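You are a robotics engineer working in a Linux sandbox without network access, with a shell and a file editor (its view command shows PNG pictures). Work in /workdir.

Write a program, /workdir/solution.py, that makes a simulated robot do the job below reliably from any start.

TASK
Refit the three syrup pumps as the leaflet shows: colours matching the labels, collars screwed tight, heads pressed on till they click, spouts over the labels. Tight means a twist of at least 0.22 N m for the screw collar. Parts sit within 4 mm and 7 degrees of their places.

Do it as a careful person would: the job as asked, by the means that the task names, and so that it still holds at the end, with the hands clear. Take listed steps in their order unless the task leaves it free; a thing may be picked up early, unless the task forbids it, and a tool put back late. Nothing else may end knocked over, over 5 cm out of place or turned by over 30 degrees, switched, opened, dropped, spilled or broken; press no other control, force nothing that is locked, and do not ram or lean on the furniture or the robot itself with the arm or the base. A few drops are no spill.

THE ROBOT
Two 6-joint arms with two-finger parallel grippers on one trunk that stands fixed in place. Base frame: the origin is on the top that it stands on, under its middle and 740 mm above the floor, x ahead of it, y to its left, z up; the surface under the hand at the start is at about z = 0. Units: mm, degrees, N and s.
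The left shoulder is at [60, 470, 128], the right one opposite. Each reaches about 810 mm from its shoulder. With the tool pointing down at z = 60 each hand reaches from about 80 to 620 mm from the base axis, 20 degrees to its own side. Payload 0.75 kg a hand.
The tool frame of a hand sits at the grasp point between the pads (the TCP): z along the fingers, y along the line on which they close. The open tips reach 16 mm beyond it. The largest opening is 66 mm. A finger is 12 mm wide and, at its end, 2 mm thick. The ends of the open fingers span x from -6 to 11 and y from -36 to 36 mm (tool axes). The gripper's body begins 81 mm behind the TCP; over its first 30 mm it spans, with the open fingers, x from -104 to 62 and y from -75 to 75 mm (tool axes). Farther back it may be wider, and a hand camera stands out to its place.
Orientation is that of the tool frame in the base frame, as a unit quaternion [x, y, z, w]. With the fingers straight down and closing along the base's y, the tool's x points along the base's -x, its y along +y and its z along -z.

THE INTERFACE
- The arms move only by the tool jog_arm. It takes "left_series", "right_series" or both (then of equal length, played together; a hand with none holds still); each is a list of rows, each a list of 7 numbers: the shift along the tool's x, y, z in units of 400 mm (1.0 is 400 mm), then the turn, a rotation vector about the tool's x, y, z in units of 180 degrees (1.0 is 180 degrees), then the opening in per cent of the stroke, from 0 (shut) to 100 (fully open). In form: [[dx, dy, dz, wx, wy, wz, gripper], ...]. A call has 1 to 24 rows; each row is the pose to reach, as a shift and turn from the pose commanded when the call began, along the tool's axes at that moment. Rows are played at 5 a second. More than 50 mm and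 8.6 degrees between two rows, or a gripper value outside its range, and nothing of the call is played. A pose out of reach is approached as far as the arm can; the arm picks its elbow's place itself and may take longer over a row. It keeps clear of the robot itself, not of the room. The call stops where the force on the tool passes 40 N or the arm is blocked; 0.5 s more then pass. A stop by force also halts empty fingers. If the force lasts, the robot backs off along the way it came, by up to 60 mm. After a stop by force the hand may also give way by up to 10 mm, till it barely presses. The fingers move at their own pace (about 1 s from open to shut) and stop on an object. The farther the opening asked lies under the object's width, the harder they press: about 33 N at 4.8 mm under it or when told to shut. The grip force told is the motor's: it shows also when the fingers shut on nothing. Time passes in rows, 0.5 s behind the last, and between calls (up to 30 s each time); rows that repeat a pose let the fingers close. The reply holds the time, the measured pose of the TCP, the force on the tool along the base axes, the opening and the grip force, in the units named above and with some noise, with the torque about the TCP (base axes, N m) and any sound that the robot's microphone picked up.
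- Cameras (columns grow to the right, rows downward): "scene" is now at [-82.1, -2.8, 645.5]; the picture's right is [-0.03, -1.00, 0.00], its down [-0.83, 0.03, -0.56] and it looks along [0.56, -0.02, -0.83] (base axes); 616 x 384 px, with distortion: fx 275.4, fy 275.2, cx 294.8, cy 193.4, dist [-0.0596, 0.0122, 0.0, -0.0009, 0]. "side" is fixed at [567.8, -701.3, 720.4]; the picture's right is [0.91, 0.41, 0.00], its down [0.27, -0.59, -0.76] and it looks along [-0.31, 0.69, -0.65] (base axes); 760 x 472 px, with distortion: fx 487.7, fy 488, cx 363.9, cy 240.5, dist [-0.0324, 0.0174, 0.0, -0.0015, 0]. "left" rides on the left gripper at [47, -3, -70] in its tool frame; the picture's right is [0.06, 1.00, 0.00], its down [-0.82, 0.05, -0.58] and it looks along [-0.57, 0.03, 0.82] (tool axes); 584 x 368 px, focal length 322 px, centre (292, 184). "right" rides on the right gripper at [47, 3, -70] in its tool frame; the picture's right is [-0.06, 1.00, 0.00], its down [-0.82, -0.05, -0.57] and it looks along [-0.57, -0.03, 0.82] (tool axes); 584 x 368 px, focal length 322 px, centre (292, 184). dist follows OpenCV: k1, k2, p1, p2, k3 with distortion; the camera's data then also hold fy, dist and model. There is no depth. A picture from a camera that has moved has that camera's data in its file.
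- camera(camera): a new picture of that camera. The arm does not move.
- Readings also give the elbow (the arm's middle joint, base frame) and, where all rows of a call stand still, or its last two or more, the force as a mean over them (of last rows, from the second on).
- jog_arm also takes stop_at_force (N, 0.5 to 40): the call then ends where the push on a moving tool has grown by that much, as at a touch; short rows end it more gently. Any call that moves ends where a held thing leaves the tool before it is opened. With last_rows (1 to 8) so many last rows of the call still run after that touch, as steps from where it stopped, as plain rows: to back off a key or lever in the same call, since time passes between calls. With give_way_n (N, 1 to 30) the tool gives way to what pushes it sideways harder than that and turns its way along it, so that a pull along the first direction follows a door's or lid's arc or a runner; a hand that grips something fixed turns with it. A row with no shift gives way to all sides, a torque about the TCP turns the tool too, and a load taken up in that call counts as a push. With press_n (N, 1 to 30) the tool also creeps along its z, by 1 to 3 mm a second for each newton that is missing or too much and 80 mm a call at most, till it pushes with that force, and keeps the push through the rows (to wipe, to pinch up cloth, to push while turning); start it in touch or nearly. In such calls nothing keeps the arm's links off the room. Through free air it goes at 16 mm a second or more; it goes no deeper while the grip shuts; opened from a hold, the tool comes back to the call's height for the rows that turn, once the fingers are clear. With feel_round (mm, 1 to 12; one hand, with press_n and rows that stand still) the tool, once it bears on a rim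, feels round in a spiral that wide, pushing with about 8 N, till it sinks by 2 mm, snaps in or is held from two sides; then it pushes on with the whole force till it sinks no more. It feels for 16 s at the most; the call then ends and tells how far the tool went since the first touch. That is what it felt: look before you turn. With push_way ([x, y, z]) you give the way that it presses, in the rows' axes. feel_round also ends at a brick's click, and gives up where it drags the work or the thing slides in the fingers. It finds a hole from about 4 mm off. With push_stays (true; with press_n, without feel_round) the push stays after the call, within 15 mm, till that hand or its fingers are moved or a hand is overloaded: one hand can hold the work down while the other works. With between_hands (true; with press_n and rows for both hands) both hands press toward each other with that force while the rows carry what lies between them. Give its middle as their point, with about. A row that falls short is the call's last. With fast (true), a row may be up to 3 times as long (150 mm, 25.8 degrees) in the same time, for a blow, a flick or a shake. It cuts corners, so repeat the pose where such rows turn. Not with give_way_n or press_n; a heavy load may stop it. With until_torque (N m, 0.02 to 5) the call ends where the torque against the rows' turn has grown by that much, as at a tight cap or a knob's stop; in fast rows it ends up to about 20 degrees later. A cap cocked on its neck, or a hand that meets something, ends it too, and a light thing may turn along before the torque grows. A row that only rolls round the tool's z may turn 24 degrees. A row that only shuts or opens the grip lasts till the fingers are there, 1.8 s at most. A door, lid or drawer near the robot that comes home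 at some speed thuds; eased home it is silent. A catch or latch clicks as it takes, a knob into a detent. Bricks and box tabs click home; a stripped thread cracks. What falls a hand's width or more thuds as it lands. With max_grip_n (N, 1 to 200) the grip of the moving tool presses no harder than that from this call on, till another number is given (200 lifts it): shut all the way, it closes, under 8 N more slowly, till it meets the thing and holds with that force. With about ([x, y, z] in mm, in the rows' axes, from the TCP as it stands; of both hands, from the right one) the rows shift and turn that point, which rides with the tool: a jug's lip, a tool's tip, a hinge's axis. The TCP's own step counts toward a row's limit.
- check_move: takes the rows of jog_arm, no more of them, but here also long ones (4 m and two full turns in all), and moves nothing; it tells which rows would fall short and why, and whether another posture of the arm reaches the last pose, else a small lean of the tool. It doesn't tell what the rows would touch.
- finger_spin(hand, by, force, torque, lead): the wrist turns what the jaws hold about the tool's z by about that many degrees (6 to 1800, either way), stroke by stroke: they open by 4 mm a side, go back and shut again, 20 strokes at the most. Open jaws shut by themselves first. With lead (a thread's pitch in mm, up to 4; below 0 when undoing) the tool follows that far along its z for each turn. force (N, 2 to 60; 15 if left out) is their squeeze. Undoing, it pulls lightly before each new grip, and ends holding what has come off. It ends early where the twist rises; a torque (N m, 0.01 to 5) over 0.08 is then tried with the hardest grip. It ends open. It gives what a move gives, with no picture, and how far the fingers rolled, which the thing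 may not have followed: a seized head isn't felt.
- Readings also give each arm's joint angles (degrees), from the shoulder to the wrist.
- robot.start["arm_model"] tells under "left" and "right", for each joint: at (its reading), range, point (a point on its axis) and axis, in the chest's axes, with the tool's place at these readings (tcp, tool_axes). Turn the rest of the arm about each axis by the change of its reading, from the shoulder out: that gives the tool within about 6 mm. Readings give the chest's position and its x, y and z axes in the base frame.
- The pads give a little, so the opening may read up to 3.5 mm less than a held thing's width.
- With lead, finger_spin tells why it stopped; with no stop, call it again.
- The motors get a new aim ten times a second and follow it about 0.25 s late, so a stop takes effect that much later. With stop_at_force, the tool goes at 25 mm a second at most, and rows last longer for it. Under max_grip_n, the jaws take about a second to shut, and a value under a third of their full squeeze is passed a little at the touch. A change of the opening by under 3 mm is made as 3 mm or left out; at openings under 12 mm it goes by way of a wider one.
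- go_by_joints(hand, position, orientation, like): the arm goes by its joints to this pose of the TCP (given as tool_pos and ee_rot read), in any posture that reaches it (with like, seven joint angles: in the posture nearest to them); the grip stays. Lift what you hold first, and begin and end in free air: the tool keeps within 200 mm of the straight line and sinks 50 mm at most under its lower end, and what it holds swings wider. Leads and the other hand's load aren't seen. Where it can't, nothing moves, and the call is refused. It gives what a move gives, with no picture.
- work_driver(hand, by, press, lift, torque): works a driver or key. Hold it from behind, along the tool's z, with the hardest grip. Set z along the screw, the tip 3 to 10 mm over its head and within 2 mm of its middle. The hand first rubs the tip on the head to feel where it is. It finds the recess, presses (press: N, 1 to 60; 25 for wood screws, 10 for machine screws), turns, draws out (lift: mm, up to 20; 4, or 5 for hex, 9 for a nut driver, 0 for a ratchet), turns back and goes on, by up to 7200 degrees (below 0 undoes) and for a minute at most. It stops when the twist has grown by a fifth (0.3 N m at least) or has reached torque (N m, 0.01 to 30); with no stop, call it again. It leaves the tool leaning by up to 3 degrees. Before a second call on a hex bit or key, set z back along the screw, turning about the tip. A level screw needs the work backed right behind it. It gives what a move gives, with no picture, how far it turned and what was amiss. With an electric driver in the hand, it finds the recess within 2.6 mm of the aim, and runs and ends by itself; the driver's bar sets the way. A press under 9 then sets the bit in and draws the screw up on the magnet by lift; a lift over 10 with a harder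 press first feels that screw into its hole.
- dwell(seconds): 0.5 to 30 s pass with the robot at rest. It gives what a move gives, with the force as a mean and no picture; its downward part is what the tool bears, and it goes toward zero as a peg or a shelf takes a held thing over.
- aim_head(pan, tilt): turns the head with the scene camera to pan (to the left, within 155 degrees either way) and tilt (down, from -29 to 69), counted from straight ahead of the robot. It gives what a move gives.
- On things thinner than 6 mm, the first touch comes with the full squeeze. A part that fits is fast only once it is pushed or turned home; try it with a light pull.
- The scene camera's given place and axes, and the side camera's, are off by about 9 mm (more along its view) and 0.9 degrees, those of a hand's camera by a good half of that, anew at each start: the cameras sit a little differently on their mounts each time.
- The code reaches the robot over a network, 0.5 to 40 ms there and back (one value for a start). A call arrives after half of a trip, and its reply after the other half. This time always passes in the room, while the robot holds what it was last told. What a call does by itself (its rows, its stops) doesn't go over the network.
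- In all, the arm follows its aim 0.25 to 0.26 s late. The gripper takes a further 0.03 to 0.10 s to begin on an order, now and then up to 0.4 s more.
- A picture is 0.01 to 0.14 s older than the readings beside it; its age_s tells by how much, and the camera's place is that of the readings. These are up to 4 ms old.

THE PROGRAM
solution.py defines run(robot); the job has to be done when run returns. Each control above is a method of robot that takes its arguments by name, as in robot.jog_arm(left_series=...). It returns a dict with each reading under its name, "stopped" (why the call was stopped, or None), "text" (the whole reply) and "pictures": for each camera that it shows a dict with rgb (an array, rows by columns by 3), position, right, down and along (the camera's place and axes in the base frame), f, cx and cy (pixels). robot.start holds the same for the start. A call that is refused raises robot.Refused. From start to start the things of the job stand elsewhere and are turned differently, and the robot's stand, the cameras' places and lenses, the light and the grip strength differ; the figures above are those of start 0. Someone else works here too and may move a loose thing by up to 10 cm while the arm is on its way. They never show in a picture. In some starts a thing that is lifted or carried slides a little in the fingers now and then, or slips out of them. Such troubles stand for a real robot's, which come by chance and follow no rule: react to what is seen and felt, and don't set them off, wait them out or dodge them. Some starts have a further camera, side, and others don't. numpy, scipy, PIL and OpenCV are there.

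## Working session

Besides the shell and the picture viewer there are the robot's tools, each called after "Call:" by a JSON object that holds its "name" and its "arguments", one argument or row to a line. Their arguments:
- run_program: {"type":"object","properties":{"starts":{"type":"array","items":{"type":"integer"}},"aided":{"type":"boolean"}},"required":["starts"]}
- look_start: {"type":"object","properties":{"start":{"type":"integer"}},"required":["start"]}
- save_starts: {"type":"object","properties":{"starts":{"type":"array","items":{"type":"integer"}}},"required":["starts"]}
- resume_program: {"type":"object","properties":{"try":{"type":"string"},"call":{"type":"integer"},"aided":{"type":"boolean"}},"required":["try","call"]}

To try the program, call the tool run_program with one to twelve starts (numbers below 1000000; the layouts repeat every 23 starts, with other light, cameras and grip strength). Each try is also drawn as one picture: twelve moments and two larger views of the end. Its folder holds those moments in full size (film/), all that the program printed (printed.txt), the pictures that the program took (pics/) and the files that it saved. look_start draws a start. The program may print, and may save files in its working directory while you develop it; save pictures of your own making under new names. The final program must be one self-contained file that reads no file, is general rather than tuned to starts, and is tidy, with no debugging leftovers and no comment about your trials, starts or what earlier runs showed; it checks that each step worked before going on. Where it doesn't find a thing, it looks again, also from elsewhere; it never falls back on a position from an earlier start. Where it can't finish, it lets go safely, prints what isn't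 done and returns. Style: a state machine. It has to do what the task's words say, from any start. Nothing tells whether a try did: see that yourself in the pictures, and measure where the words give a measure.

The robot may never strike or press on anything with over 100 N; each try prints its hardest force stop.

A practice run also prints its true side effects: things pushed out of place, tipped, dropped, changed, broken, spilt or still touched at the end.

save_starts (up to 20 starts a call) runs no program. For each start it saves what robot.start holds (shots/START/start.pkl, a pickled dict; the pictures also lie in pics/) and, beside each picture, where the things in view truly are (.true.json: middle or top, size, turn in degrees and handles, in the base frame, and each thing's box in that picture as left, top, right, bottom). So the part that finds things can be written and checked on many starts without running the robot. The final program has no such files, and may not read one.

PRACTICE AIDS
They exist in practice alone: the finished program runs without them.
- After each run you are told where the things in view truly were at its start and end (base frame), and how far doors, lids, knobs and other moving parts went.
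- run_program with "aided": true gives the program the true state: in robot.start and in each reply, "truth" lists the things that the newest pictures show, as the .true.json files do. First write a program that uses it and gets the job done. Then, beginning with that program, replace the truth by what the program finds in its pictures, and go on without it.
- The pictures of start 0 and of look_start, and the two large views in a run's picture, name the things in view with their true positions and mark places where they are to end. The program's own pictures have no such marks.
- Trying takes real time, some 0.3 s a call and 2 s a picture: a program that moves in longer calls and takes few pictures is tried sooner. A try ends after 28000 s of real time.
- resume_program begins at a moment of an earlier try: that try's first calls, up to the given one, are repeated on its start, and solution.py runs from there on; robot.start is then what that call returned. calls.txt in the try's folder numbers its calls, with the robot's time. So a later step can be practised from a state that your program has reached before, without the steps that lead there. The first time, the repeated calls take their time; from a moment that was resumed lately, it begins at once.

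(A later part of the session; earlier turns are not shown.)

Call:
{"name": "run_program", "arguments": {
  "starts": [125,126,127,128,129,130,131,132,133,134,135,136],
  "aided": false
}}

```text
start 125: the program ran to its end; ended at 872 s after 503 calls; force stops 0; side effects: none; picture: runs/034_start125/film.png
truly, at the start (base frame, mm): pump barrel middle [380.0, 344.0, 66.0], turned -72.0 degrees; pump spring middle [240.0, 357.0, 33.0], turned -113.0 degrees; orange plunger middle [161.0, 325.0, 31.0], turned -113.0 degrees; pump barrel middle [399.0, 287.0, 66.0], turned -72.0 degrees; pump spring middle [217.0, 302.0, 33.0], turned -113.0 degrees; green plunger middle [138.0, 270.0, 31.0], turned -113.0 degrees; pump barrel middle [418.0, 230.0, 66.0], turned -72.0 degrees; pump spring middle [194.0, 247.0, 33.0], turned -113.0 degrees; pink plunger middle [184.0, 380.0, 31.0], turned -113.0 degrees; screw collar middle [75.0, -205.0, 18.0], turned 85.0 degrees; orange pump head middle [418.0, -345.0, 12.0], turned -77.0 degrees; screw collar middle [167.0, -290.0, 18.0], turned 92.0 degrees; green pump head middle [292.0, -211.0, 12.0], turned -95.0 degrees; screw collar middle [78.0, -313.0, 18.0], turned 117.0 degrees; pink pump head middle [269.0, -296.0, 12.0], turned -83.0 degrees; drying stand middle [399.0, 287.0, 50.0], turned -72.0 degrees
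truly, at the end (base frame, mm): pump barrel middle [235.0, 90.0, 84.0], turned -110.0 degrees; pump spring middle [234.0, -90.0, 108.0], turned -143.0 degrees; orange plunger middle [235.0, 90.0, 154.0], turned -31.0 degrees; pump barrel middle [234.0, -91.0, 84.0], turned -120.0 degrees; pump spring middle [235.0, 0.0, 108.0], turned -150.0 degrees; green plunger middle [235.0, 0.0, 154.0], turned 0.0 degrees; pump barrel middle [235.0, 0.0, 84.0], turned -90.0 degrees; pump spring middle [234.0, 92.0, 108.0], turned -119.0 degrees; pink plunger middle [234.0, -91.0, 154.0], turned 80.0 degrees; screw collar middle [235.0, 90.0, 124.0], turned 102.0 degrees; orange pump head middle [217.0, 89.0, 180.0], turned -87.0 degrees; screw collar middle [235.0, 0.0, 124.0], turned 30.0 degrees; green pump head middle [217.0, 0.0, 180.0], turned -90.0 degrees; screw collar middle [235.0, -90.0, 124.0], turned -41.0 degrees; pink pump head middle [216.0, -91.0, 180.0], turned -90.0 degrees; drying stand middle [396.0, 289.0, 50.0], turned -71.0 degrees
approach: the orange head needs another grasp
All three pumps are refitted.

start 126: the program ran to its end; ended at 884 s after 507 calls; force stops 0; side effects: none; picture: runs/034_start126/film.png
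truly, at the start (base frame, mm): pump barrel middle [409.0, 299.0, 66.0], turned -76.0 degrees; pump spring middle [213.0, 300.0, 33.0], turned -125.0 degrees; orange plunger middle [129.0, 286.0, 31.0], turned -125.0 degrees; pump barrel middle [424.0, 240.0, 66.0], turned -76.0 degrees; pump spring middle [178.0, 251.0, 33.0], turned -125.0 degrees; green plunger middle [95.0, 236.0, 31.0], turned -125.0 degrees; pump barrel middle [438.0, 182.0, 66.0], turned -76.0 degrees; pump spring middle [144.0, 202.0, 33.0], turned -125.0 degrees; pink plunger middle [164.0, 335.0, 31.0], turned -125.0 degrees; screw collar middle [228.0, -215.0, 18.0], turned 90.0 degrees; orange pump head middle [381.0, -375.0, 12.0], turned -115.0 degrees; screw collar middle [70.0, -256.0, 18.0], turned 111.0 degrees; green pump head middle [362.0, -195.0, 12.0], turned -112.0 degrees; screw collar middle [175.0, -288.0, 18.0], turned 108.0 degrees; pink pump head middle [275.0, -301.0, 12.0], turned -51.0 degrees; syrup station middle [235.0, 0.0, 59.0], turned -90.0 degrees
truly, at the end (base frame, mm): pump barrel middle [235.0, 89.0, 84.0], turned -128.0 degrees; pump spring middle [234.0, -89.0, 108.0], turned -109.0 degrees; orange plunger middle [235.0, 90.0, 154.0], turned 3.0 degrees; pump barrel middle [234.0, -89.0, 84.0], turned -111.0 degrees; pump spring middle [235.0, 1.0, 108.0], turned -137.0 degrees; green plunger middle [236.0, 0.0, 154.0], turned -20.0 degrees; pump barrel middle [235.0, 0.0, 84.0], turned -129.0 degrees; pump spring middle [235.0, 89.0, 108.0], turned -114.0 degrees; pink plunger middle [234.0, -89.0, 154.0], turned -31.0 degrees; screw collar middle [235.0, 90.0, 124.0], turned 70.0 degrees; orange pump head middle [217.0, 90.0, 180.0], turned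 -90.0 degrees; screw collar middle [235.0, 0.0, 124.0], turned -99.0 degrees; green pump head middle [217.0, 0.0, 181.0], turned -90.0 degrees; screw collar middle [235.0, -90.0, 124.0], turned -58.0 degrees; pink pump head middle [216.0, -89.0, 181.0], turned -90.0 degrees; drying stand middle [423.0, 241.0, 50.0], turned -76.0 degrees
approach: the collar isn't where it was
All three pumps are refitted.

start 127: the program ran to its end; ended at 831 s after 498 calls; force stops 0; side effects: none; picture: runs/034_start127/film.png
truly, at the start (base frame, mm): pump barrel middle [455.0, 278.0, 66.0], turned -108.0 degrees; pump spring middle [189.0, 333.0, 33.0], turned -77.0 degrees; orange plunger middle [145.0, 261.0, 31.0], turned -77.0 degrees; pump barrel middle [436.0, 221.0, 66.0], turned -108.0 degrees; pump spring middle [203.0, 274.0, 33.0], turned -77.0 degrees; green plunger middle [158.0, 202.0, 31.0], turned -77.0 degrees; pump barrel middle [418.0, 164.0, 66.0], turned -108.0 degrees; pump spring middle [217.0, 216.0, 33.0], turned -77.0 degrees; pink plunger middle [131.0, 319.0, 31.0], turned -77.0 degrees; screw collar middle [124.0, -156.0, 18.0], turned 88.0 degrees; orange pump head middle [333.0, -369.0, 12.0], turned -84.0 degrees; screw collar middle [168.0, -301.0, 18.0], turned 127.0 degrees; green pump head middle [164.0, -215.0, 12.0], turned -89.0 degrees; screw collar middle [221.0, -380.0, 18.0], turned 106.0 degrees; pink pump head middle [294.0, -266.0, 12.0], turned -64.0 degrees; syrup station middle [235.0, 0.0, 59.0], turned -90.0 degrees
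truly, at the end (base frame, mm): pump barrel middle [235.0, 0.0, 84.0], turned -173.0 degrees; pump spring middle [236.0, -90.0, 108.0], turned -3.0 degrees; orange plunger middle [235.0, 90.0, 154.0], turned 17.0 degrees; pump barrel middle [235.0, -90.0, 84.0], turned -150.0 degrees; pump spring middle [236.0, 1.0, 108.0], turned -116.0 degrees; green plunger middle [236.0, 0.0, 154.0], turned -93.0 degrees; pump barrel middle [235.0, 90.0, 84.0], turned -133.0 degrees; pump spring middle [235.0, 90.0, 108.0], turned -84.0 degrees; pink plunger middle [235.0, -90.0, 154.0], turned 38.0 degrees; screw collar middle [235.0, 90.0, 124.0], turned 68.0 degrees; orange pump head middle [217.0, 90.0, 180.0], turned -90.0 degrees; screw collar middle [235.0, -90.0, 124.0], turned 20.0 degrees; green pump head middle [218.0, 0.0, 180.0], turned -90.0 degrees; screw collar middle [235.0, 0.0, 124.0], turned 108.0 degrees; pink pump head middle [217.0, -90.0, 180.0], turned -90.0 degrees; peg board middle [173.0, 271.0, 13.0], turned -76.0 degrees
All three pumps are refitted.

start 128: the program ran to its end; ended at 852 s after 505 calls; force stops 0; side effects: none; picture: runs/034_start128/film.png
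truly, at the start (base frame, mm): pump barrel middle [429.0, 280.0, 66.0], turned -85.0 degrees; pump spring middle [263.0, 378.0, 33.0], turned -71.0 degrees; orange plunger middle [226.0, 302.0, 31.0], turned -71.0 degrees; pump barrel middle [434.0, 220.0, 66.0], turned -85.0 degrees; pump spring middle [283.0, 322.0, 33.0], turned -71.0 degrees; green plunger middle [246.0, 245.0, 31.0], turned -71.0 degrees; pump barrel middle [440.0, 160.0, 66.0], turned -85.0 degrees; pump spring middle [303.0, 265.0, 33.0], turned -71.0 degrees; pink plunger middle [206.0, 358.0, 31.0], turned -71.0 degrees; screw collar middle [113.0, -93.0, 18.0], turned 93.0 degrees; orange pump head middle [191.0, -405.0, 12.0], turned -129.0 degrees; screw collar middle [97.0, -268.0, 18.0], turned 101.0 degrees; green pump head middle [406.0, -98.0, 12.0], turned -76.0 degrees; screw collar middle [192.0, -318.0, 18.0], turned 105.0 degrees; pink pump head middle [420.0, -169.0, 12.0], turned -98.0 degrees; syrup station middle [235.0, 0.0, 59.0], turned -90.0 degrees
truly, at the end (base frame, mm): pump barrel middle [235.0, 90.0, 84.0], turned -140.0 degrees; pump spring middle [234.0, -89.0, 108.0], turned -122.0 degrees; orange plunger middle [235.0, 91.0, 154.0], turned -89.0 degrees; pump barrel middle [235.0, -90.0, 84.0], turned -131.0 degrees; pump spring middle [235.0, 90.0, 108.0], turned -94.0 degrees; green plunger middle [235.0, 1.0, 154.0], turned -92.0 degrees; pump spring middle [235.0, 0.0, 108.0], turned -105.0 degrees; pink plunger middle [235.0, -91.0, 154.0], turned -71.0 degrees; screw collar middle [235.0, 90.0, 124.0], turned 69.0 degrees; orange pump head middle [217.0, 91.0, 180.0], turned -90.0 degrees; screw collar middle [235.0, -90.0, 124.0], turned -38.0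 degrees; green pump head middle [217.0, 1.0, 180.0], turned -90.0 degrees; screw collar middle [235.0, 0.0, 124.0], turned 50.0 degrees; pink pump head middle [217.0, -90.0, 180.0], turned -91.0 degrees; peg board middle [250.0, 316.0, 13.0], turned -70.0 degrees; drying stand middle [431.0, 223.0, 50.0], turned -84.0 degrees
All three pumps are refitted.

start 129: the program ran to its end; ended at 867 s after 526 calls; force stops 0; side effects: none; picture: runs/034_start129/film.png
truly, at the start (base frame, mm): pump barrel middle [446.0, 292.0, 66.0], turned -86.0 degrees; pump spring middle [119.0, 259.0, 33.0], turned -83.0 degrees; orange plunger middle [67.0, 192.0, 31.0], turned -83.0 degrees; pump barrel middle [450.0, 232.0, 66.0], turned -86.0 degrees; pump spring middle [126.0, 200.0, 33.0], turned -83.0 degrees; green plunger middle [75.0, 132.0, 31.0], turned -83.0 degrees; pump barrel middle [455.0, 172.0, 66.0], turned -86.0 degrees; pump spring middle [134.0, 140.0, 33.0], turned -83.0 degrees; pink plunger middle [59.0, 251.0, 31.0], turned -83.0 degrees; screw collar middle [182.0, -200.0, 18.0], turned 117.0 degrees; orange pump head middle [400.0, -295.0, 12.0], turned -143.0 degrees; screw collar middle [78.0, -261.0, 18.0], turned 113.0 degrees; green pump head middle [326.0, -216.0, 12.0], turned -96.0 degrees; screw collar middle [197.0, -346.0, 18.0], turned 90.0 degrees; pink pump head middle [302.0, -348.0, 12.0], turned -86.0 degrees; drying stand middle [450.0, 232.0, 50.0], turned -86.0 degrees
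truly, at the end (base frame, mm): pump barrel middle [235.0, 88.0, 84.0], turned -152.0 degrees; pump spring middle [232.0, -91.0, 108.0], turned 4.0 degrees; orange plunger middle [235.0, 88.0, 154.0], turned -62.0 degrees; pump barrel middle [233.0, -92.0, 84.0], turned -122.0 degrees; pump spring middle [234.0, 88.0, 108.0], turned -72.0 degrees; green plunger middle [233.0, -2.0, 154.0], turned -62.0 degrees; pump barrel middle [234.0, -2.0, 84.0], turned -143.0 degrees; pump spring middle [235.0, -2.0, 108.0], turned -123.0 degrees; pink plunger middle [233.0, -92.0, 154.0], turned 31.0 degrees; screw collar middle [235.0, 88.0, 124.0], turned 76.0 degrees; orange pump head middle [217.0, 88.0, 181.0], turned -90.0 degrees; screw collar middle [233.0, -92.0, 124.0], turned -178.0 degrees; green pump head middle [215.0, -2.0, 180.0], turned -90.0 degrees; screw collar middle [234.0, -2.0, 124.0], turned -21.0 degrees; pink pump head middle [215.0, -91.0, 180.0], turned -91.0 degrees; drying stand middle [449.0, 232.0, 50.0], turned -86.0 degrees
All three pumps are refitted.

start 130: the program ran to its end; ended at 846 s after 512 calls; force stops 0; side effects: none; picture: runs/034_start130/film.png
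truly, at the start (base frame, mm): pump barrel middle [431.0, 263.0, 66.0], turned -109.0 degrees; pump spring middle [214.0, 342.0, 33.0], turned -76.0 degrees; orange plunger middle [171.0, 269.0, 31.0], turned -76.0 degrees; pump barrel middle [412.0, 207.0, 66.0], turned -109.0 degrees; pump spring middle [229.0, 284.0, 33.0], turned -76.0 degrees; green plunger middle [186.0, 211.0, 31.0], turned -76.0 degrees; pump barrel middle [393.0, 150.0, 66.0], turned -109.0 degrees; pump spring middle [244.0, 225.0, 33.0], turned -76.0 degrees; pink plunger middle [156.0, 327.0, 31.0], turned -76.0 degrees; screw collar middle [94.0, -103.0, 18.0], turned 69.0 degrees; orange pump head middle [216.0, -324.0, 12.0], turned -122.0 degrees; screw collar middle [95.0, -221.0, 18.0], turned 103.0 degrees; green pump head middle [364.0, -232.0, 12.0], turned -117.0 degrees; screw collar middle [91.0, -293.0, 18.0], turned 115.0 degrees; pink pump head middle [311.0, -335.0, 12.0], turned -56.0 degrees; syrup station middle [235.0, 0.0, 59.0], turned -90.0 degrees
truly, at the end (base frame, mm): pump barrel middle [235.0, 0.0, 84.0], turned -131.0 degrees; pump spring middle [235.0, 92.0, 108.0], turned -94.0 degrees; orange plunger middle [235.0, 91.0, 154.0], turned -80.0 degrees; pump barrel middle [234.0, -89.0, 84.0], turned -143.0 degrees; pump spring middle [236.0, 0.0, 108.0], turned -110.0 degrees; green plunger middle [235.0, 0.0, 154.0], turned -81.0 degrees; pump barrel middle [235.0, 91.0, 84.0], turned -120.0 degrees; pink plunger middle [235.0, -89.0, 154.0], turned 18.0 degrees; screw collar middle [234.0, 91.0, 124.0], turned 92.0 degrees; orange pump head middle [217.0, 91.0, 181.0], turned -89.0 degrees; screw collar middle [235.0, 1.0, 124.0], turned 45.0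 degrees; green pump head middle [217.0, 0.0, 180.0], turned -90.0 degrees; screw collar middle [235.0, -89.0, 124.0], turned -55.0 degrees; pink pump head middle [217.0, -89.0, 180.0], turned -90.0 degrees; peg board middle [197.0, 280.0, 13.0], turned -75.0 degrees; drying stand middle [412.0, 207.0, 50.0], turned -109.0 degrees
All three pumps are refitted.

start 131: the program ran to its end; ended at 899 s after 545 calls; force stops 0; side effects: none; picture: runs/034_start131/film.png
truly, at the start (base frame, mm): pump barrel middle [450.0, 322.0, 66.0], turned -100.0 degrees; pump spring middle [305.0, 345.0, 33.0], turned -116.0 degrees; orange plunger middle [225.0, 318.0, 31.0], turned -116.0 degrees; pump barrel middle [439.0, 263.0, 66.0], turned -100.0 degrees; pump spring middle [279.0, 291.0, 33.0], turned -116.0 degrees; green plunger middle [198.0, 264.0, 31.0], turned -116.0 degrees; pump barrel middle [428.0, 204.0, 66.0], turned -100.0 degrees; pump spring middle [252.0, 238.0, 33.0], turned -116.0 degrees; pink plunger middle [252.0, 372.0, 31.0], turned -116.0 degrees; screw collar middle [107.0, -119.0, 18.0], turned 106.0 degrees; orange pump head middle [327.0, -398.0, 12.0], turned -141.0 degrees; screw collar middle [100.0, -200.0, 18.0], turned 122.0 degrees; green pump head middle [221.0, -226.0, 12.0], turned -89.0 degrees; screw collar middle [69.0, -323.0, 18.0], turned 84.0 degrees; pink pump head middle [319.0, -218.0, 12.0], turned -41.0 degrees; drying stand middle [439.0, 263.0, 50.0], turned -100.0 degrees
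truly, at the end (base frame, mm): pump barrel middle [235.0, 90.0, 84.0], turned -148.0 degrees; pump spring middle [235.0, -91.0, 108.0], turned -159.0 degrees; orange plunger middle [235.0, 89.0, 154.0], turned -143.0 degrees; pump barrel middle [234.0, -91.0, 84.0], turned -143.0 degrees; pump spring middle [235.0, -1.0, 108.0], turned -143.0 degrees; green plunger middle [235.0, -1.0, 154.0], turned -122.0 degrees; pump barrel middle [235.0, -1.0, 84.0], turned -151.0 degrees; pump spring middle [235.0, 90.0, 108.0], turned -142.0 degrees; pink plunger middle [235.0, -91.0, 154.0], turned -152.0 degrees; screw collar middle [235.0, 90.0, 124.0], turned 48.0 degrees; orange pump head middle [217.0, 90.0, 180.0], turned -90.0 degrees; screw collar middle [235.0, 0.0, 124.0], turned 104.0 degrees; green pump head middle [217.0, -1.0, 181.0], turned -90.0 degrees; screw collar middle [235.0, -90.0, 124.0], turned -165.0 degrees; pink pump head middle [217.0, -90.0, 181.0], turned -91.0 degrees; peg board middle [250.0, 306.0, 13.0], turned -116.0 degrees
All three pumps are refitted.

start 132: the program ran to its end; ended at 842 s after 494 calls; force stops 0; side effects: none; picture: runs/034_start132/film.png
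truly, at the start (base frame, mm): pump barrel middle [361.0, 392.0, 66.0], turned -88.0 degrees; pump spring middle [235.0, 345.0, 33.0], turned -92.0 degrees; orange plunger middle [173.0, 287.0, 31.0], turned -92.0 degrees; pump barrel middle [363.0, 332.0, 66.0], turned -88.0 degrees; pump spring middle [233.0, 285.0, 33.0], turned -92.0 degrees; green plunger middle [171.0, 227.0, 31.0], turned -92.0 degrees; pump barrel middle [365.0, 272.0, 66.0], turned -88.0 degrees; pump spring middle [231.0, 225.0, 33.0], turned -92.0 degrees; pink plunger middle [175.0, 347.0, 31.0], turned -92.0 degrees; screw collar middle [62.0, -106.0, 18.0], turned 80.0 degrees; orange pump head middle [392.0, -386.0, 12.0], turned -140.0 degrees; screw collar middle [186.0, -210.0, 18.0], turned 120.0 degrees; green pump head middle [349.0, -131.0, 12.0], turned -78.0 degrees; screw collar middle [185.0, -403.0, 18.0], turned 99.0 degrees; pink pump head middle [209.0, -298.0, 12.0], turned -81.0 degrees; drying stand middle [363.0, 332.0, 50.0], turned -88.0 degrees
truly, at the end (base frame, mm): pump barrel middle [235.0, 0.0, 84.0], turned -151.0 degrees; pump spring middle [236.0, 0.0, 108.0], turned -138.0 degrees; orange plunger middle [235.0, 90.0, 154.0], turned -10.0 degrees; pump barrel middle [234.0, -91.0, 84.0], turned -152.0 degrees; pump spring middle [236.0, -91.0, 108.0], turned -107.0 degrees; green plunger middle [235.0, 0.0, 154.0], turned -100.0 degrees; pump barrel middle [235.0, 90.0, 84.0], turned -110.0 degrees; pump spring middle [235.0, 90.0, 108.0], turned -107.0 degrees; pink plunger middle [235.0, -91.0, 154.0], turned -11.0 degrees; screw collar middle [235.0, 90.0, 124.0], turned 84.0 degrees; orange pump head middle [217.0, 90.0, 180.0], turned -90.0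 degrees; screw collar middle [235.0, 0.0, 124.0], turned 121.0 degrees; green pump head middle [217.0, 0.0, 180.0], turned -90.0 degrees; screw collar middle [235.0, -90.0, 124.0], turned 49.0 degrees; pink pump head middle [217.0, -91.0, 181.0], turned -90.0 degrees; drying stand middle [364.0, 328.0, 50.0], turned -88.0 degrees
approach: the green head needs another grasp
All three pumps are refitted.

start 133: the program ran to its end; ended at 803 s after 479 calls; force stops 0; side effects: none; picture: runs/034_start133/film.png
truly, at the start (base frame, mm): pump barrel middle [467.0, 272.0, 66.0], turned -95.0 degrees; pump spring middle [329.0, 316.0, 33.0], turned -116.0 degrees; orange plunger middle [248.0, 289.0, 31.0], turned -116.0 degrees; pump barrel middle [461.0, 212.0, 66.0], turned -95.0 degrees; pump spring middle [302.0, 262.0, 33.0], turned -116.0 degrees; green plunger middle [221.0, 235.0, 31.0], turned -116.0 degrees; pump barrel middle [456.0, 153.0, 66.0], turned -95.0 degrees; pump spring middle [275.0, 208.0, 33.0], turned -116.0 degrees; pink plunger middle [275.0, 342.0, 31.0], turned -116.0 degrees; screw collar middle [121.0, -201.0, 18.0], turned 79.0 degrees; orange pump head middle [334.0, -398.0, 12.0], turned -107.0 degrees; screw collar middle [118.0, -314.0, 18.0], turned 111.0 degrees; green pump head middle [400.0, -102.0, 12.0], turned -85.0 degrees; screw collar middle [219.0, -384.0, 18.0], turned 115.0 degrees; pink pump head middle [309.0, -297.0, 12.0], turned -44.0 degrees; syrup station middle [235.0, 0.0, 59.0], turned -90.0 degrees
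truly, at the end (base frame, mm): pump barrel middle [236.0, 90.0, 84.0], turned -81.0 degrees; pump spring middle [235.0, -91.0, 108.0], turned -165.0 degrees; orange plunger middle [236.0, 90.0, 154.0], turned -140.0 degrees; pump barrel middle [236.0, -90.0, 84.0], turned -130.0 degrees; pump spring middle [235.0, 89.0, 108.0], turned -138.0 degrees; green plunger middle [235.0, 0.0, 154.0], turned -131.0 degrees; pump barrel middle [235.0, 0.0, 84.0], turned -148.0 degrees; pump spring middle [234.0, -1.0, 108.0], turned -140.0 degrees; pink plunger middle [235.0, -90.0, 154.0], turned -148.0 degrees; screw collar middle [235.0, 90.0, 124.0], turned 69.0 degrees; orange pump head middle [218.0, 89.0, 180.0], turned -90.0 degrees; screw collar middle [235.0, -90.0, 124.0], turned -16.0 degrees; green pump head middle [217.0, 0.0, 181.0], turned -90.0 degrees; screw collar middle [235.0, 0.0, 124.0], turned 56.0 degrees; pink pump head middle [217.0, -90.0, 181.0], turned -90.0 degrees; peg board middle [274.0, 277.0, 13.0], turned -117.0 degrees
approach: the orange head isn't where it was
All three pumps are refitted.

start 134: the program ran to its end; ended at 839 s after 495 calls; force stops 0; side effects: none; picture: runs/034_start134/film.png
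truly, at the start (base frame, mm): pump barrel middle [449.0, 297.0, 66.0], turned -126.0 degrees; pump spring middle [246.0, 358.0, 33.0], turned -82.0 degrees; orange plunger middle [194.0, 290.0, 31.0], turned -82.0 degrees; pump barrel middle [414.0, 249.0, 66.0], turned -126.0 degrees; pump spring middle [254.0, 298.0, 33.0], turned -82.0 degrees; green plunger middle [202.0, 231.0, 31.0], turned -82.0 degrees; pump barrel middle [378.0, 200.0, 66.0], turned -126.0 degrees; pump spring middle [262.0, 239.0, 33.0], turned -82.0 degrees; pink plunger middle [186.0, 350.0, 31.0], turned -82.0 degrees; screw collar middle [223.0, -216.0, 18.0], turned 105.0 degrees; orange pump head middle [425.0, -274.0, 12.0], turned -142.0 degrees; screw collar middle [117.0, -230.0, 18.0], turned 69.0 degrees; green pump head middle [412.0, -174.0, 12.0], turned -74.0 degrees; screw collar middle [114.0, -312.0, 18.0], turned 52.0 degrees; pink pump head middle [307.0, -325.0, 12.0], turned -37.0 degrees; drying stand middle [414.0, 249.0, 50.0], turned -126.0 degrees
truly, at the end (base frame, mm): pump barrel middle [235.0, 91.0, 84.0], turned -169.0 degrees; pump spring middle [235.0, 90.0, 108.0], turned -97.0 degrees; orange plunger middle [235.0, 90.0, 154.0], turned -90.0 degrees; pump barrel middle [235.0, -90.0, 84.0], turned -172.0 degrees; pump spring middle [235.0, 0.0, 108.0], turned -105.0 degrees; green plunger middle [235.0, 0.0, 154.0], turned -76.0 degrees; pump barrel middle [235.0, 0.0, 84.0], turned -154.0 degrees; pump spring middle [234.0, -90.0, 108.0], turned -109.0 degrees; pink plunger middle [235.0, -90.0, 154.0], turned 130.0 degrees; screw collar middle [235.0, 90.0, 124.0], turned 95.0 degrees; orange pump head middle [217.0, 91.0, 180.0], turned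 -90.0 degrees; screw collar middle [235.0, 0.0, 124.0], turned 19.0 degrees; green pump head middle [217.0, 0.0, 180.0], turned -90.0 degrees; screw collar middle [235.0, -90.0, 124.0], turned -76.0 degrees; pink pump head middle [216.0, -91.0, 180.0], turned -87.0 degrees; peg board middle [224.0, 296.0, 13.0], turned -82.0 degrees
All three pumps are refitted.

start 135: the program ran to its end; ended at 847 s after 494 calls; force stops 0; side effects: none; picture: runs/034_start135/film.png
truly, at the start (base frame, mm): pump barrel middle [359.0, 291.0, 66.0], turned -67.0 degrees; pump spring middle [60.0, 263.0, 33.0], turned -84.0 degrees; orange plunger middle [7.0, 197.0, 31.0], turned -84.0 degrees; pump barrel middle [383.0, 236.0, 66.0], turned -67.0 degrees; pump spring middle [67.0, 204.0, 33.0], turned -84.0 degrees; green plunger middle [14.0, 137.0, 31.0], turned -84.0 degrees; pump barrel middle [407.0, 181.0, 66.0], turned -67.0 degrees; pump spring middle [74.0, 144.0, 33.0], turned -84.0 degrees; pink plunger middle [1.0, 257.0, 31.0], turned -84.0 degrees; screw collar middle [80.0, -196.0, 18.0], turned 89.0 degrees; orange pump head middle [332.0, -293.0, 12.0], turned -139.0 degrees; screw collar middle [145.0, -203.0, 18.0], turned 70.0 degrees; green pump head middle [308.0, -178.0, 12.0], turned -116.0 degrees; screw collar middle [170.0, -351.0, 18.0], turned 104.0 degrees; pink pump head middle [143.0, -135.0, 12.0], turned -73.0 degrees; drying stand middle [383.0, 236.0, 50.0], turned -67.0 degrees
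truly, at the end (base frame, mm): pump barrel middle [184.0, 140.0, 84.0], turned -88.0 degrees; pump spring middle [184.0, -40.0, 108.0], turned -179.0 degrees; orange plunger middle [184.0, 141.0, 154.0], turned -55.0 degrees; pump barrel middle [185.0, -40.0, 84.0], turned -130.0 degrees; pump spring middle [184.0, 140.0, 108.0], turned -62.0 degrees; green plunger middle [185.0, 51.0, 154.0], turned -71.0 degrees; pump barrel middle [185.0, 51.0, 84.0], turned -117.0 degrees; pump spring middle [186.0, 51.0, 108.0], turned -65.0 degrees; pink plunger middle [185.0, -40.0, 154.0], turned -146.0 degrees; screw collar middle [185.0, 140.0, 124.0], turned 71.0 degrees; orange pump head middle [166.0, 141.0, 181.0], turned -90.0 degrees; screw collar middle [185.0, 50.0, 124.0], turned -16.0 degrees; green pump head middle [167.0, 51.0, 180.0], turned -90.0 degrees; screw collar middle [185.0, -40.0, 124.0], turned 114.0 degrees; pink pump head middle [167.0, -40.0, 180.0], turned -89.0 degrees; drying stand middle [380.0, 240.0, 50.0], turned -66.0 degrees
approach: the collar isn't where it was
All three pumps are refitted.

start 136: the program ran to its end; ended at 981 s after 562 calls; force stops 0; side effects: none; picture: runs/034_start136/film.png
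truly, at the start (base frame, mm): pump barrel middle [426.0, 417.0, 66.0], turned -97.0 degrees; pump spring middle [211.0, 384.0, 33.0], turned -63.0 degrees; orange plunger middle [185.0, 304.0, 31.0], turned -63.0 degrees; pump barrel middle [419.0, 357.0, 66.0], turned -97.0 degrees; pump spring middle [238.0, 331.0, 33.0], turned -63.0 degrees; green plunger middle [212.0, 250.0, 31.0], turned -63.0 degrees; pump barrel middle [412.0, 298.0, 66.0], turned -97.0 degrees; pump spring middle [265.0, 277.0, 33.0], turned -63.0 degrees; pink plunger middle [158.0, 357.0, 31.0], turned -63.0 degrees; screw collar middle [175.0, -175.0, 18.0], turned 120.0 degrees; orange pump head middle [312.0, -337.0, 12.0], turned -110.0 degrees; screw collar middle [91.0, -212.0, 18.0], turned 119.0 degrees; green pump head middle [351.0, -60.0, 12.0], turned -96.0 degrees; screw collar middle [153.0, -367.0, 18.0], turned 91.0 degrees; pink pump head middle [315.0, -227.0, 12.0], turned -37.0 degrees; drying stand middle [419.0, 357.0, 50.0], turned -97.0 degrees
truly, at the end (base frame, mm): pump barrel middle [236.0, 140.0, 84.0], turned -151.0 degrees; pump spring middle [236.0, -41.0, 108.0], turned -116.0 degrees; orange plunger middle [236.0, 140.0, 154.0], turned 13.0 degrees; pump barrel middle [236.0, -40.0, 84.0], turned -151.0 degrees; pump spring middle [236.0, 51.0, 108.0], turned -93.0 degrees; green plunger middle [237.0, 51.0, 154.0], turned -83.0 degrees; pump barrel middle [237.0, 51.0, 84.0], turned -118.0 degrees; pump spring middle [235.0, 140.0, 108.0], turned -81.0 degrees; pink plunger middle [237.0, -41.0, 154.0], turned 49.0 degrees; screw collar middle [235.0, 140.0, 124.0], turned 122.0 degrees; orange pump head middle [218.0, 140.0, 181.0], turned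 -90.0 degrees; screw collar middle [236.0, 50.0, 124.0], turned 39.0 degrees; green pump head middle [218.0, 51.0, 180.0], turned -89.0 degrees; screw collar middle [237.0, -40.0, 124.0], turned -105.0 degrees; pink pump head middle [219.0, -41.0, 180.0], turned -90.0 degrees; drying stand middle [418.0, 360.0, 50.0], turned -97.0 degrees
carry: the left hand lost its load
All three pumps are refitted.
```

View /workdir/runs/034_start128/film.png

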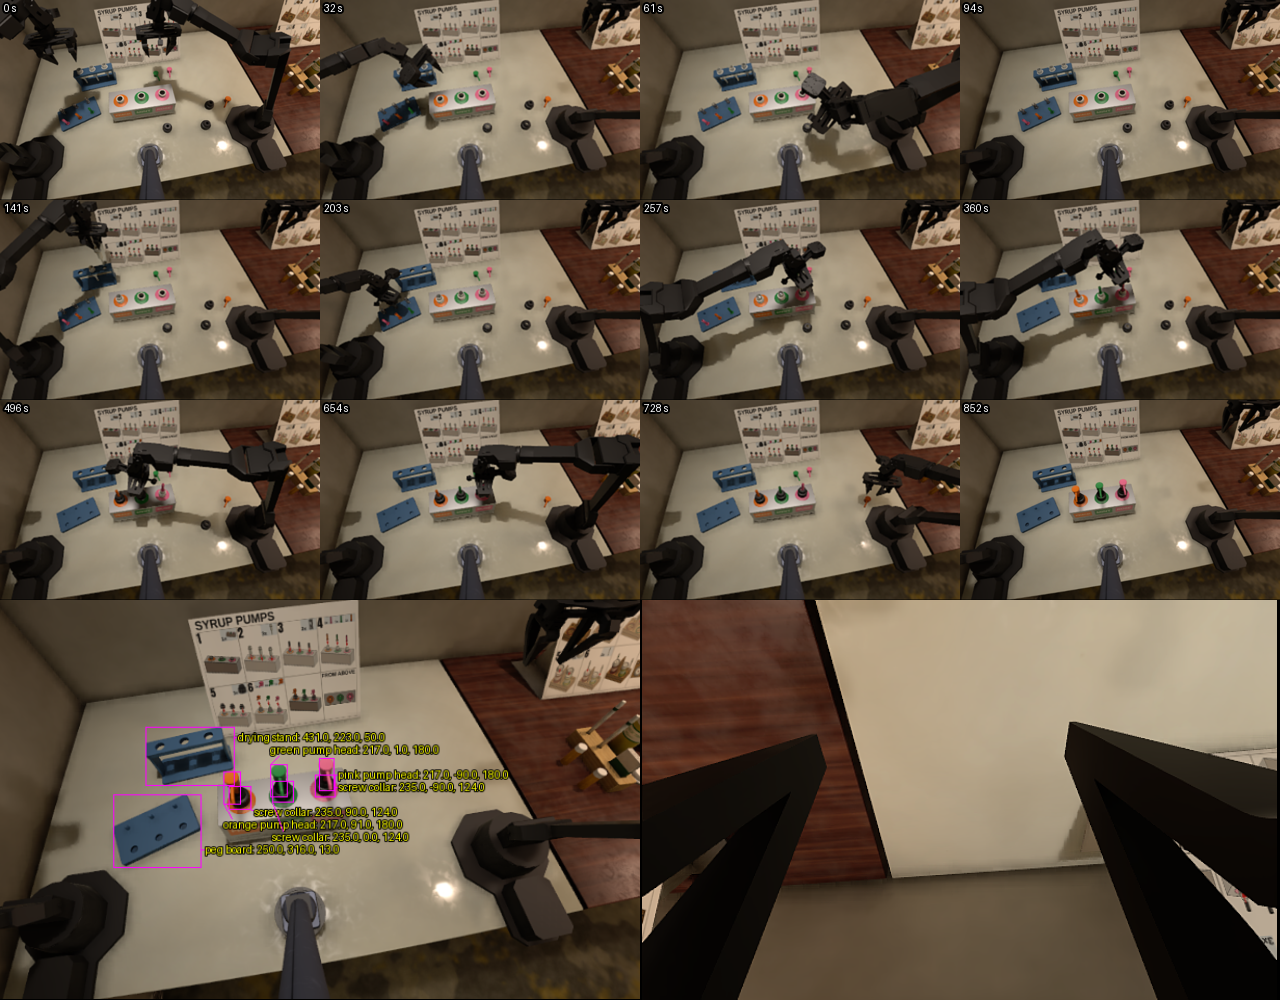

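View /workdir/runs/034_start130/film.png

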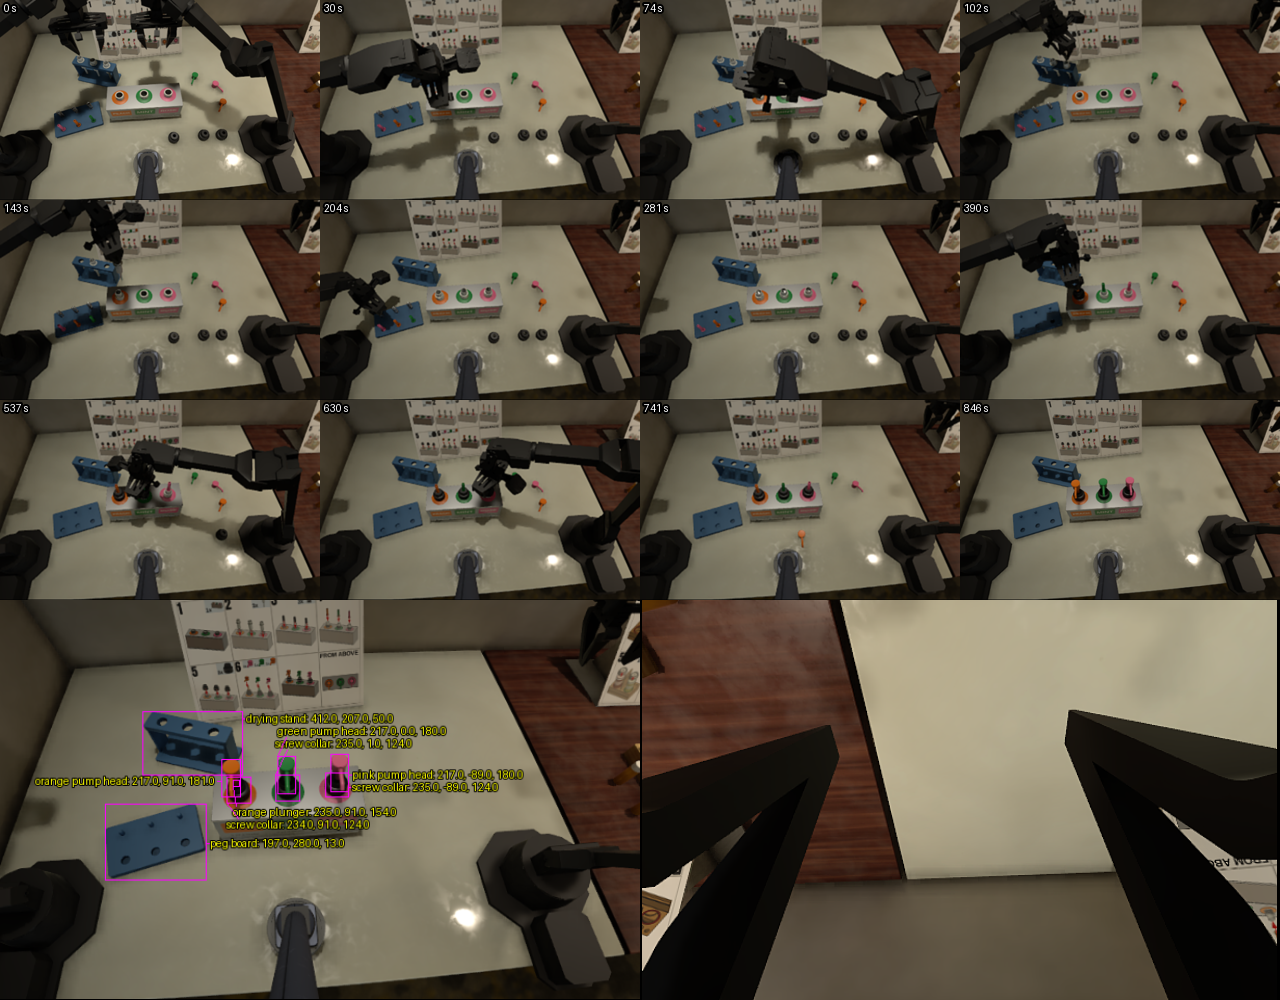

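View /workdir/runs/034_start136/film.png

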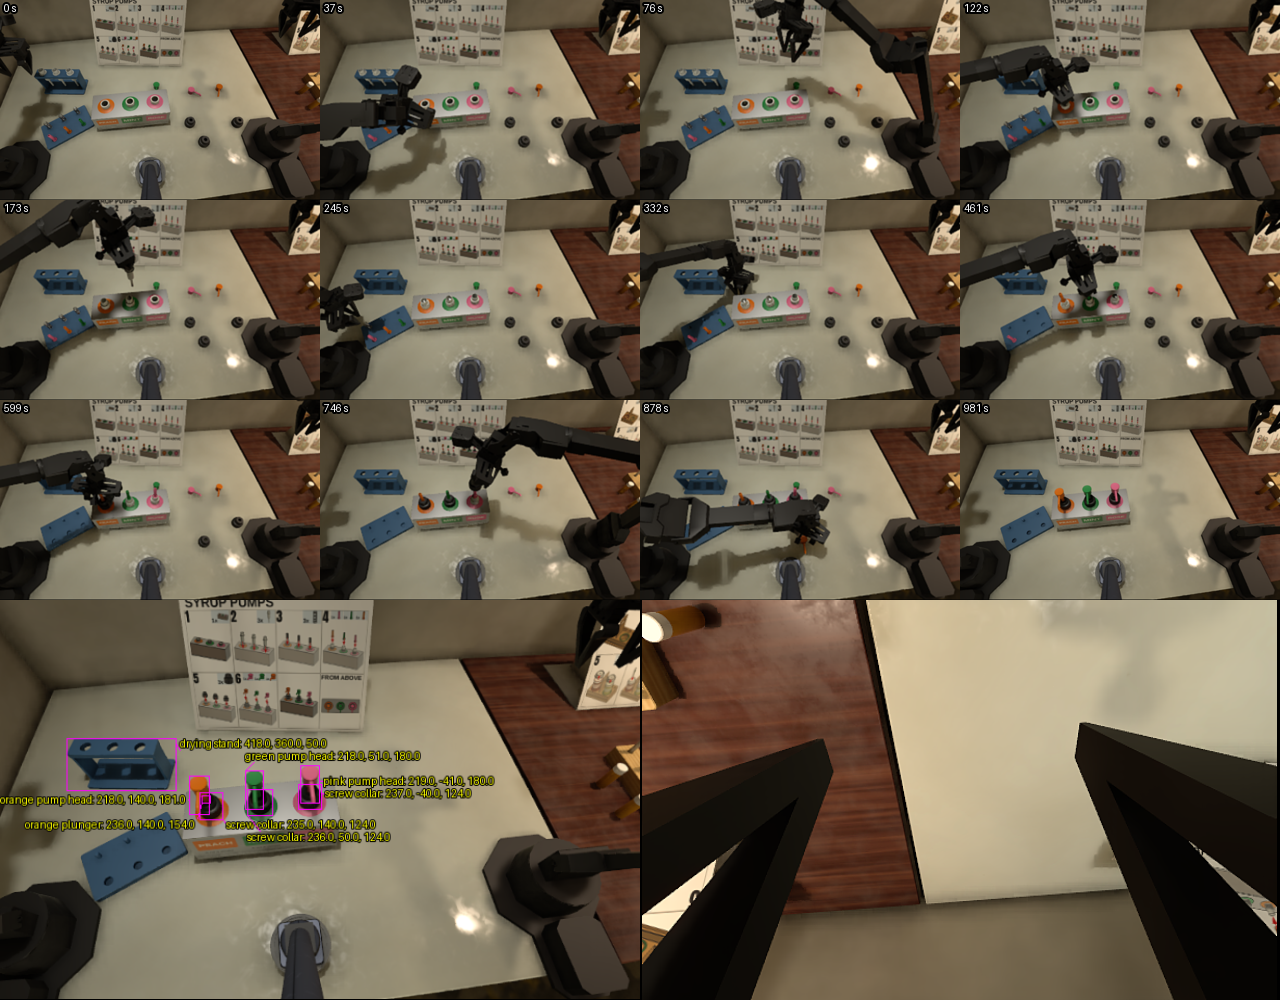

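```bash
cd /workdir/runs && ls 034_start130 && ls 034_start130/pics | wc -l && head -30 034_start130/calls.txt | cut -c1-220; for d in 034_start*; do echo $d $(grep -ciE "thud|crack" $d/calls.txt) $(grep -ci click $d/calls.txt); done
```

```text
calls.txt
film
film.png
pics
printed.txt
solution.py
224
1 3.2 s jog_arm
2 7.4 s jog_arm
3 7.4 s camera
4 12.4 s jog_arm
5 13.7 s jog_arm
6 13.7 s camera
7 15.6 s jog_arm
8 15.6 s camera
9 17.4 s jog_arm
10 17.4 s camera
11 19.2 s jog_arm
12 19.2 s camera
13 21.0 s jog_arm
14 21.0 s camera
15 24.4 s jog_arm
16 24.4 s camera
17 27.0 s jog_arm
18 27.0 s camera
19 29.7 s jog_arm
20 29.7 s camera
21 32.3 s jog_arm
22 32.3 s camera
23 34.4 s jog_arm
24 34.4 s camera
25 37.0 s jog_arm
26 37.0 s camera
27 39.0 s jog_arm
28 39.0 s camera
29 41.2 s jog_arm
30 41.2 s camera
034_start125 0 0
034_start126 0 0
034_start127 0 0
034_start128 0 0
034_start129 0 0
034_start130 0 0
034_start131 0 0
034_start132 0 0
034_start133 0 0
034_start134 0 0
034_start135 0 0
034_start136 0 0
```

```bash
cd /workdir && cat dev/x4.py; ls runs/034_start130/pics | grep -v json | tr '\n' ' '; echo; awk '$2>255 && $2<285' runs/034_start130/calls.txt | tr '\n' ';'; echo; ls runs/034_start136/pics | grep -v json | tr '\n' ' '; awk '$2>225 && $2<380 && $4=="camera"' runs/034_start136/calls.txt | tr '\n' ';'
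```

```text
from lib import *
run,a,b=sys.argv[1],int(sys.argv[2]),int(sys.argv[3])
fs=[f for f in sorted(glob.glob(f'/workdir/runs/{run}/pics/*.png')) if a<=int(os.path.basename(f)[:3])<=b]
ims=[]
for f in fs:
    im=cv2.resize(cv2.imread(f),(350,220),interpolation=cv2.INTER_AREA); im=(255*(im/255.)**.6).astype('u1'); cv2.putText(im,os.path.basename(f)[:-4],(3,14),0,.5,(0,0,255)); ims.append(im)
mont(ims,5,sys.argv[4] if len(sys.argv)>4 else 'm1.png')
000_left.png 000_right.png 000_scene.png 000_side.png 004_scene.png 008_left.png 010_left.png 012_left.png 015_left.png 017_left.png 020_left.png 022_left.png 025_left.png 027_left.png 029_left.png 032_left.png 034_left.png 036_left.png 039_left.png 043_right.png 045_right.png 047_right.png 050_right.png 052_right.png 054_right.png 057_right.png 059_right.png 061_right.png 064_right.png 068_right.png 070_right.png 072_right.png 075_right.png 079_scene.png 080_scene.png 082_left.png 085_left.png 087_left.png 093_left.png 097_left.png 108_left.png 110_left.png 112_left.png 118_left.png 122_left.png 132_left.png 134_left.png 136_left.png 142_left.png 146_left.png 155_left.png 158_scene.png 160_left.png 162_left.png 164_left.png 170_left.png 180_left.png 182_left.png 184_left.png 190_left.png 200_left.png 202_left.png 204_left.png 210_left.png 220_left.png 224_right.png 228_left.png 230_left.png 235_left.png 242_left.png 248_left.png 250_left.png 252_left.png 258_left.png 267_left.png 269_left.png 271_left.png 278_left.png 286_left.png 288_left.png 290_left.png 297_left.png 303_left.png 307_left.png 347_left.png 351_right.png 353_right.png 359_right.png 367_right.png 371_right.png 409_right.png 412_right.png 414_right.png 421_right.png 428_right.png 431_right.png 475_right.png 477_right.png 479_right.png 484_right.png 494_left.png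 496_left.png 501_left.png 514_left.png 518_right.png 520_right.png 525_right.png 538_right.png 540_right.png 542_right.png 547_right.png 561_right.png 
179 255.3 s jog_arm;180 255.3 s camera;181 256.9 s jog_arm;182 258.1 s jog_arm;183 259.0 s jog_arm;184 259.9 s jog_arm;185 261.4 s jog_arm;186 263.3 s jog_arm;187 264.8 s jog_arm;188 266.5 s jog_arm;189 266.6 s camera;190 271.3 s jog_arm;191 272.8 s jog_arm;192 276.5 s jog_arm;193 276.5 s camera;194 281.3 s jog_arm;195 284.2 s jog_arm;196 284.2 s camera;
000_left.png 000_right.png 000_scene.png 000_side.png 002_scene.png 006_left.png 008_left.png 010_left.png 013_left.png 015_left.png 017_left.png 020_left.png 022_left.png 024_left.png 027_left.png 029_left.png 031_left.png 034_left.png 036_left.png 043_right.png 045_right.png 048_right.png 050_right.png 052_right.png 055_right.png 057_right.png 059_right.png 062_right.png 064_right.png 067_right.png 069_right.png 072_right.png 074_right.png 078_scene.png 079_scene.png 081_left.png 084_left.png 086_left.png 092_left.png 096_left.png 105_left.png 107_left.png 110_left.png 115_left.png 119_left.png 130_left.png 132_left.png 134_left.png 140_left.png 144_left.png 154_left.png 157_scene.png 159_left.png 161_left.png 163_left.png 169_left.png 177_left.png 179_left.png 181_left.png 187_left.png 195_left.png 198_left.png 200_left.png 209_scene.png 211_left.png 213_left.png 217_left.png 221_left.png 226_left.png 228_left.png 232_left.png 237_left.png 239_left.png 246_left.png 249_right.png 251_right.png 262_right.png 270_right.png 275_left.png 277_left.png 282_left.png 289_left.png 291_left.png 293_left.png 298_left.png 306_left.png 315_left.png 322_left.png 331_left.png 334_left.png 336_left.png 342_left.png 351_left.png 353_left.png 355_left.png 360_left.png 367_left.png 370_left.png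 409_left.png 413_right.png 415_right.png 420_right.png 427_right.png 431_left.png 464_left.png 467_right.png 469_right.png 475_right.png 482_right.png 485_right.png 522_right.png 524_right.png 526_right.png 531_right.png 540_left.png 543_left.png 548_left.png 559_left.png 561_left.png 563_left.png 569_left.png 578_left.png 589_left.png 592_right.png 594_right.png 599_right.png 612_right.png 160 230.9 s camera;168 240.7 s camera;170 245.0 s camera;172 246.6 s camera;180 260.1 s camera;182 264.3 s camera;184 270.6 s camera;187 277.1 s camera;191 289.9 s camera;195 303.1 s camera;197 306.8 s camera;200 314.1 s camera;204 332.1 s camera;206 333.5 s camera;213 348.6 s camera;215 353.1 s camera;217 354.6 s camera;227 372.7 s camera;
```

```bash
cd /workdir/dev && python3 - <<'E'
import cv2, numpy as np
def im(run,n,w=584):
    i=cv2.imread(f'/workdir/runs/034_start{run}/pics/{n}.png'); i=cv2.resize(i,(584,368)); i=(255*(i/255.)**.7).astype('u1'); cv2.putText(i,f'{run} {n}',(4,18),0,.6,(0,0,255),2); return i
rows=[[im(130,'220_left'),im(130,'224_right'),im(128,'000_scene')],
      [im(136,'200_left'),im(136,'213_left'),im(136,'217_left')],
      [im(136,'228_left'),im(136,'237_left'),im(136,'246_left')]]
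cv2.imwrite('m1.png',np.vstack([np.hstack(r) for r in rows]))
E
```

```text
(no output)
```

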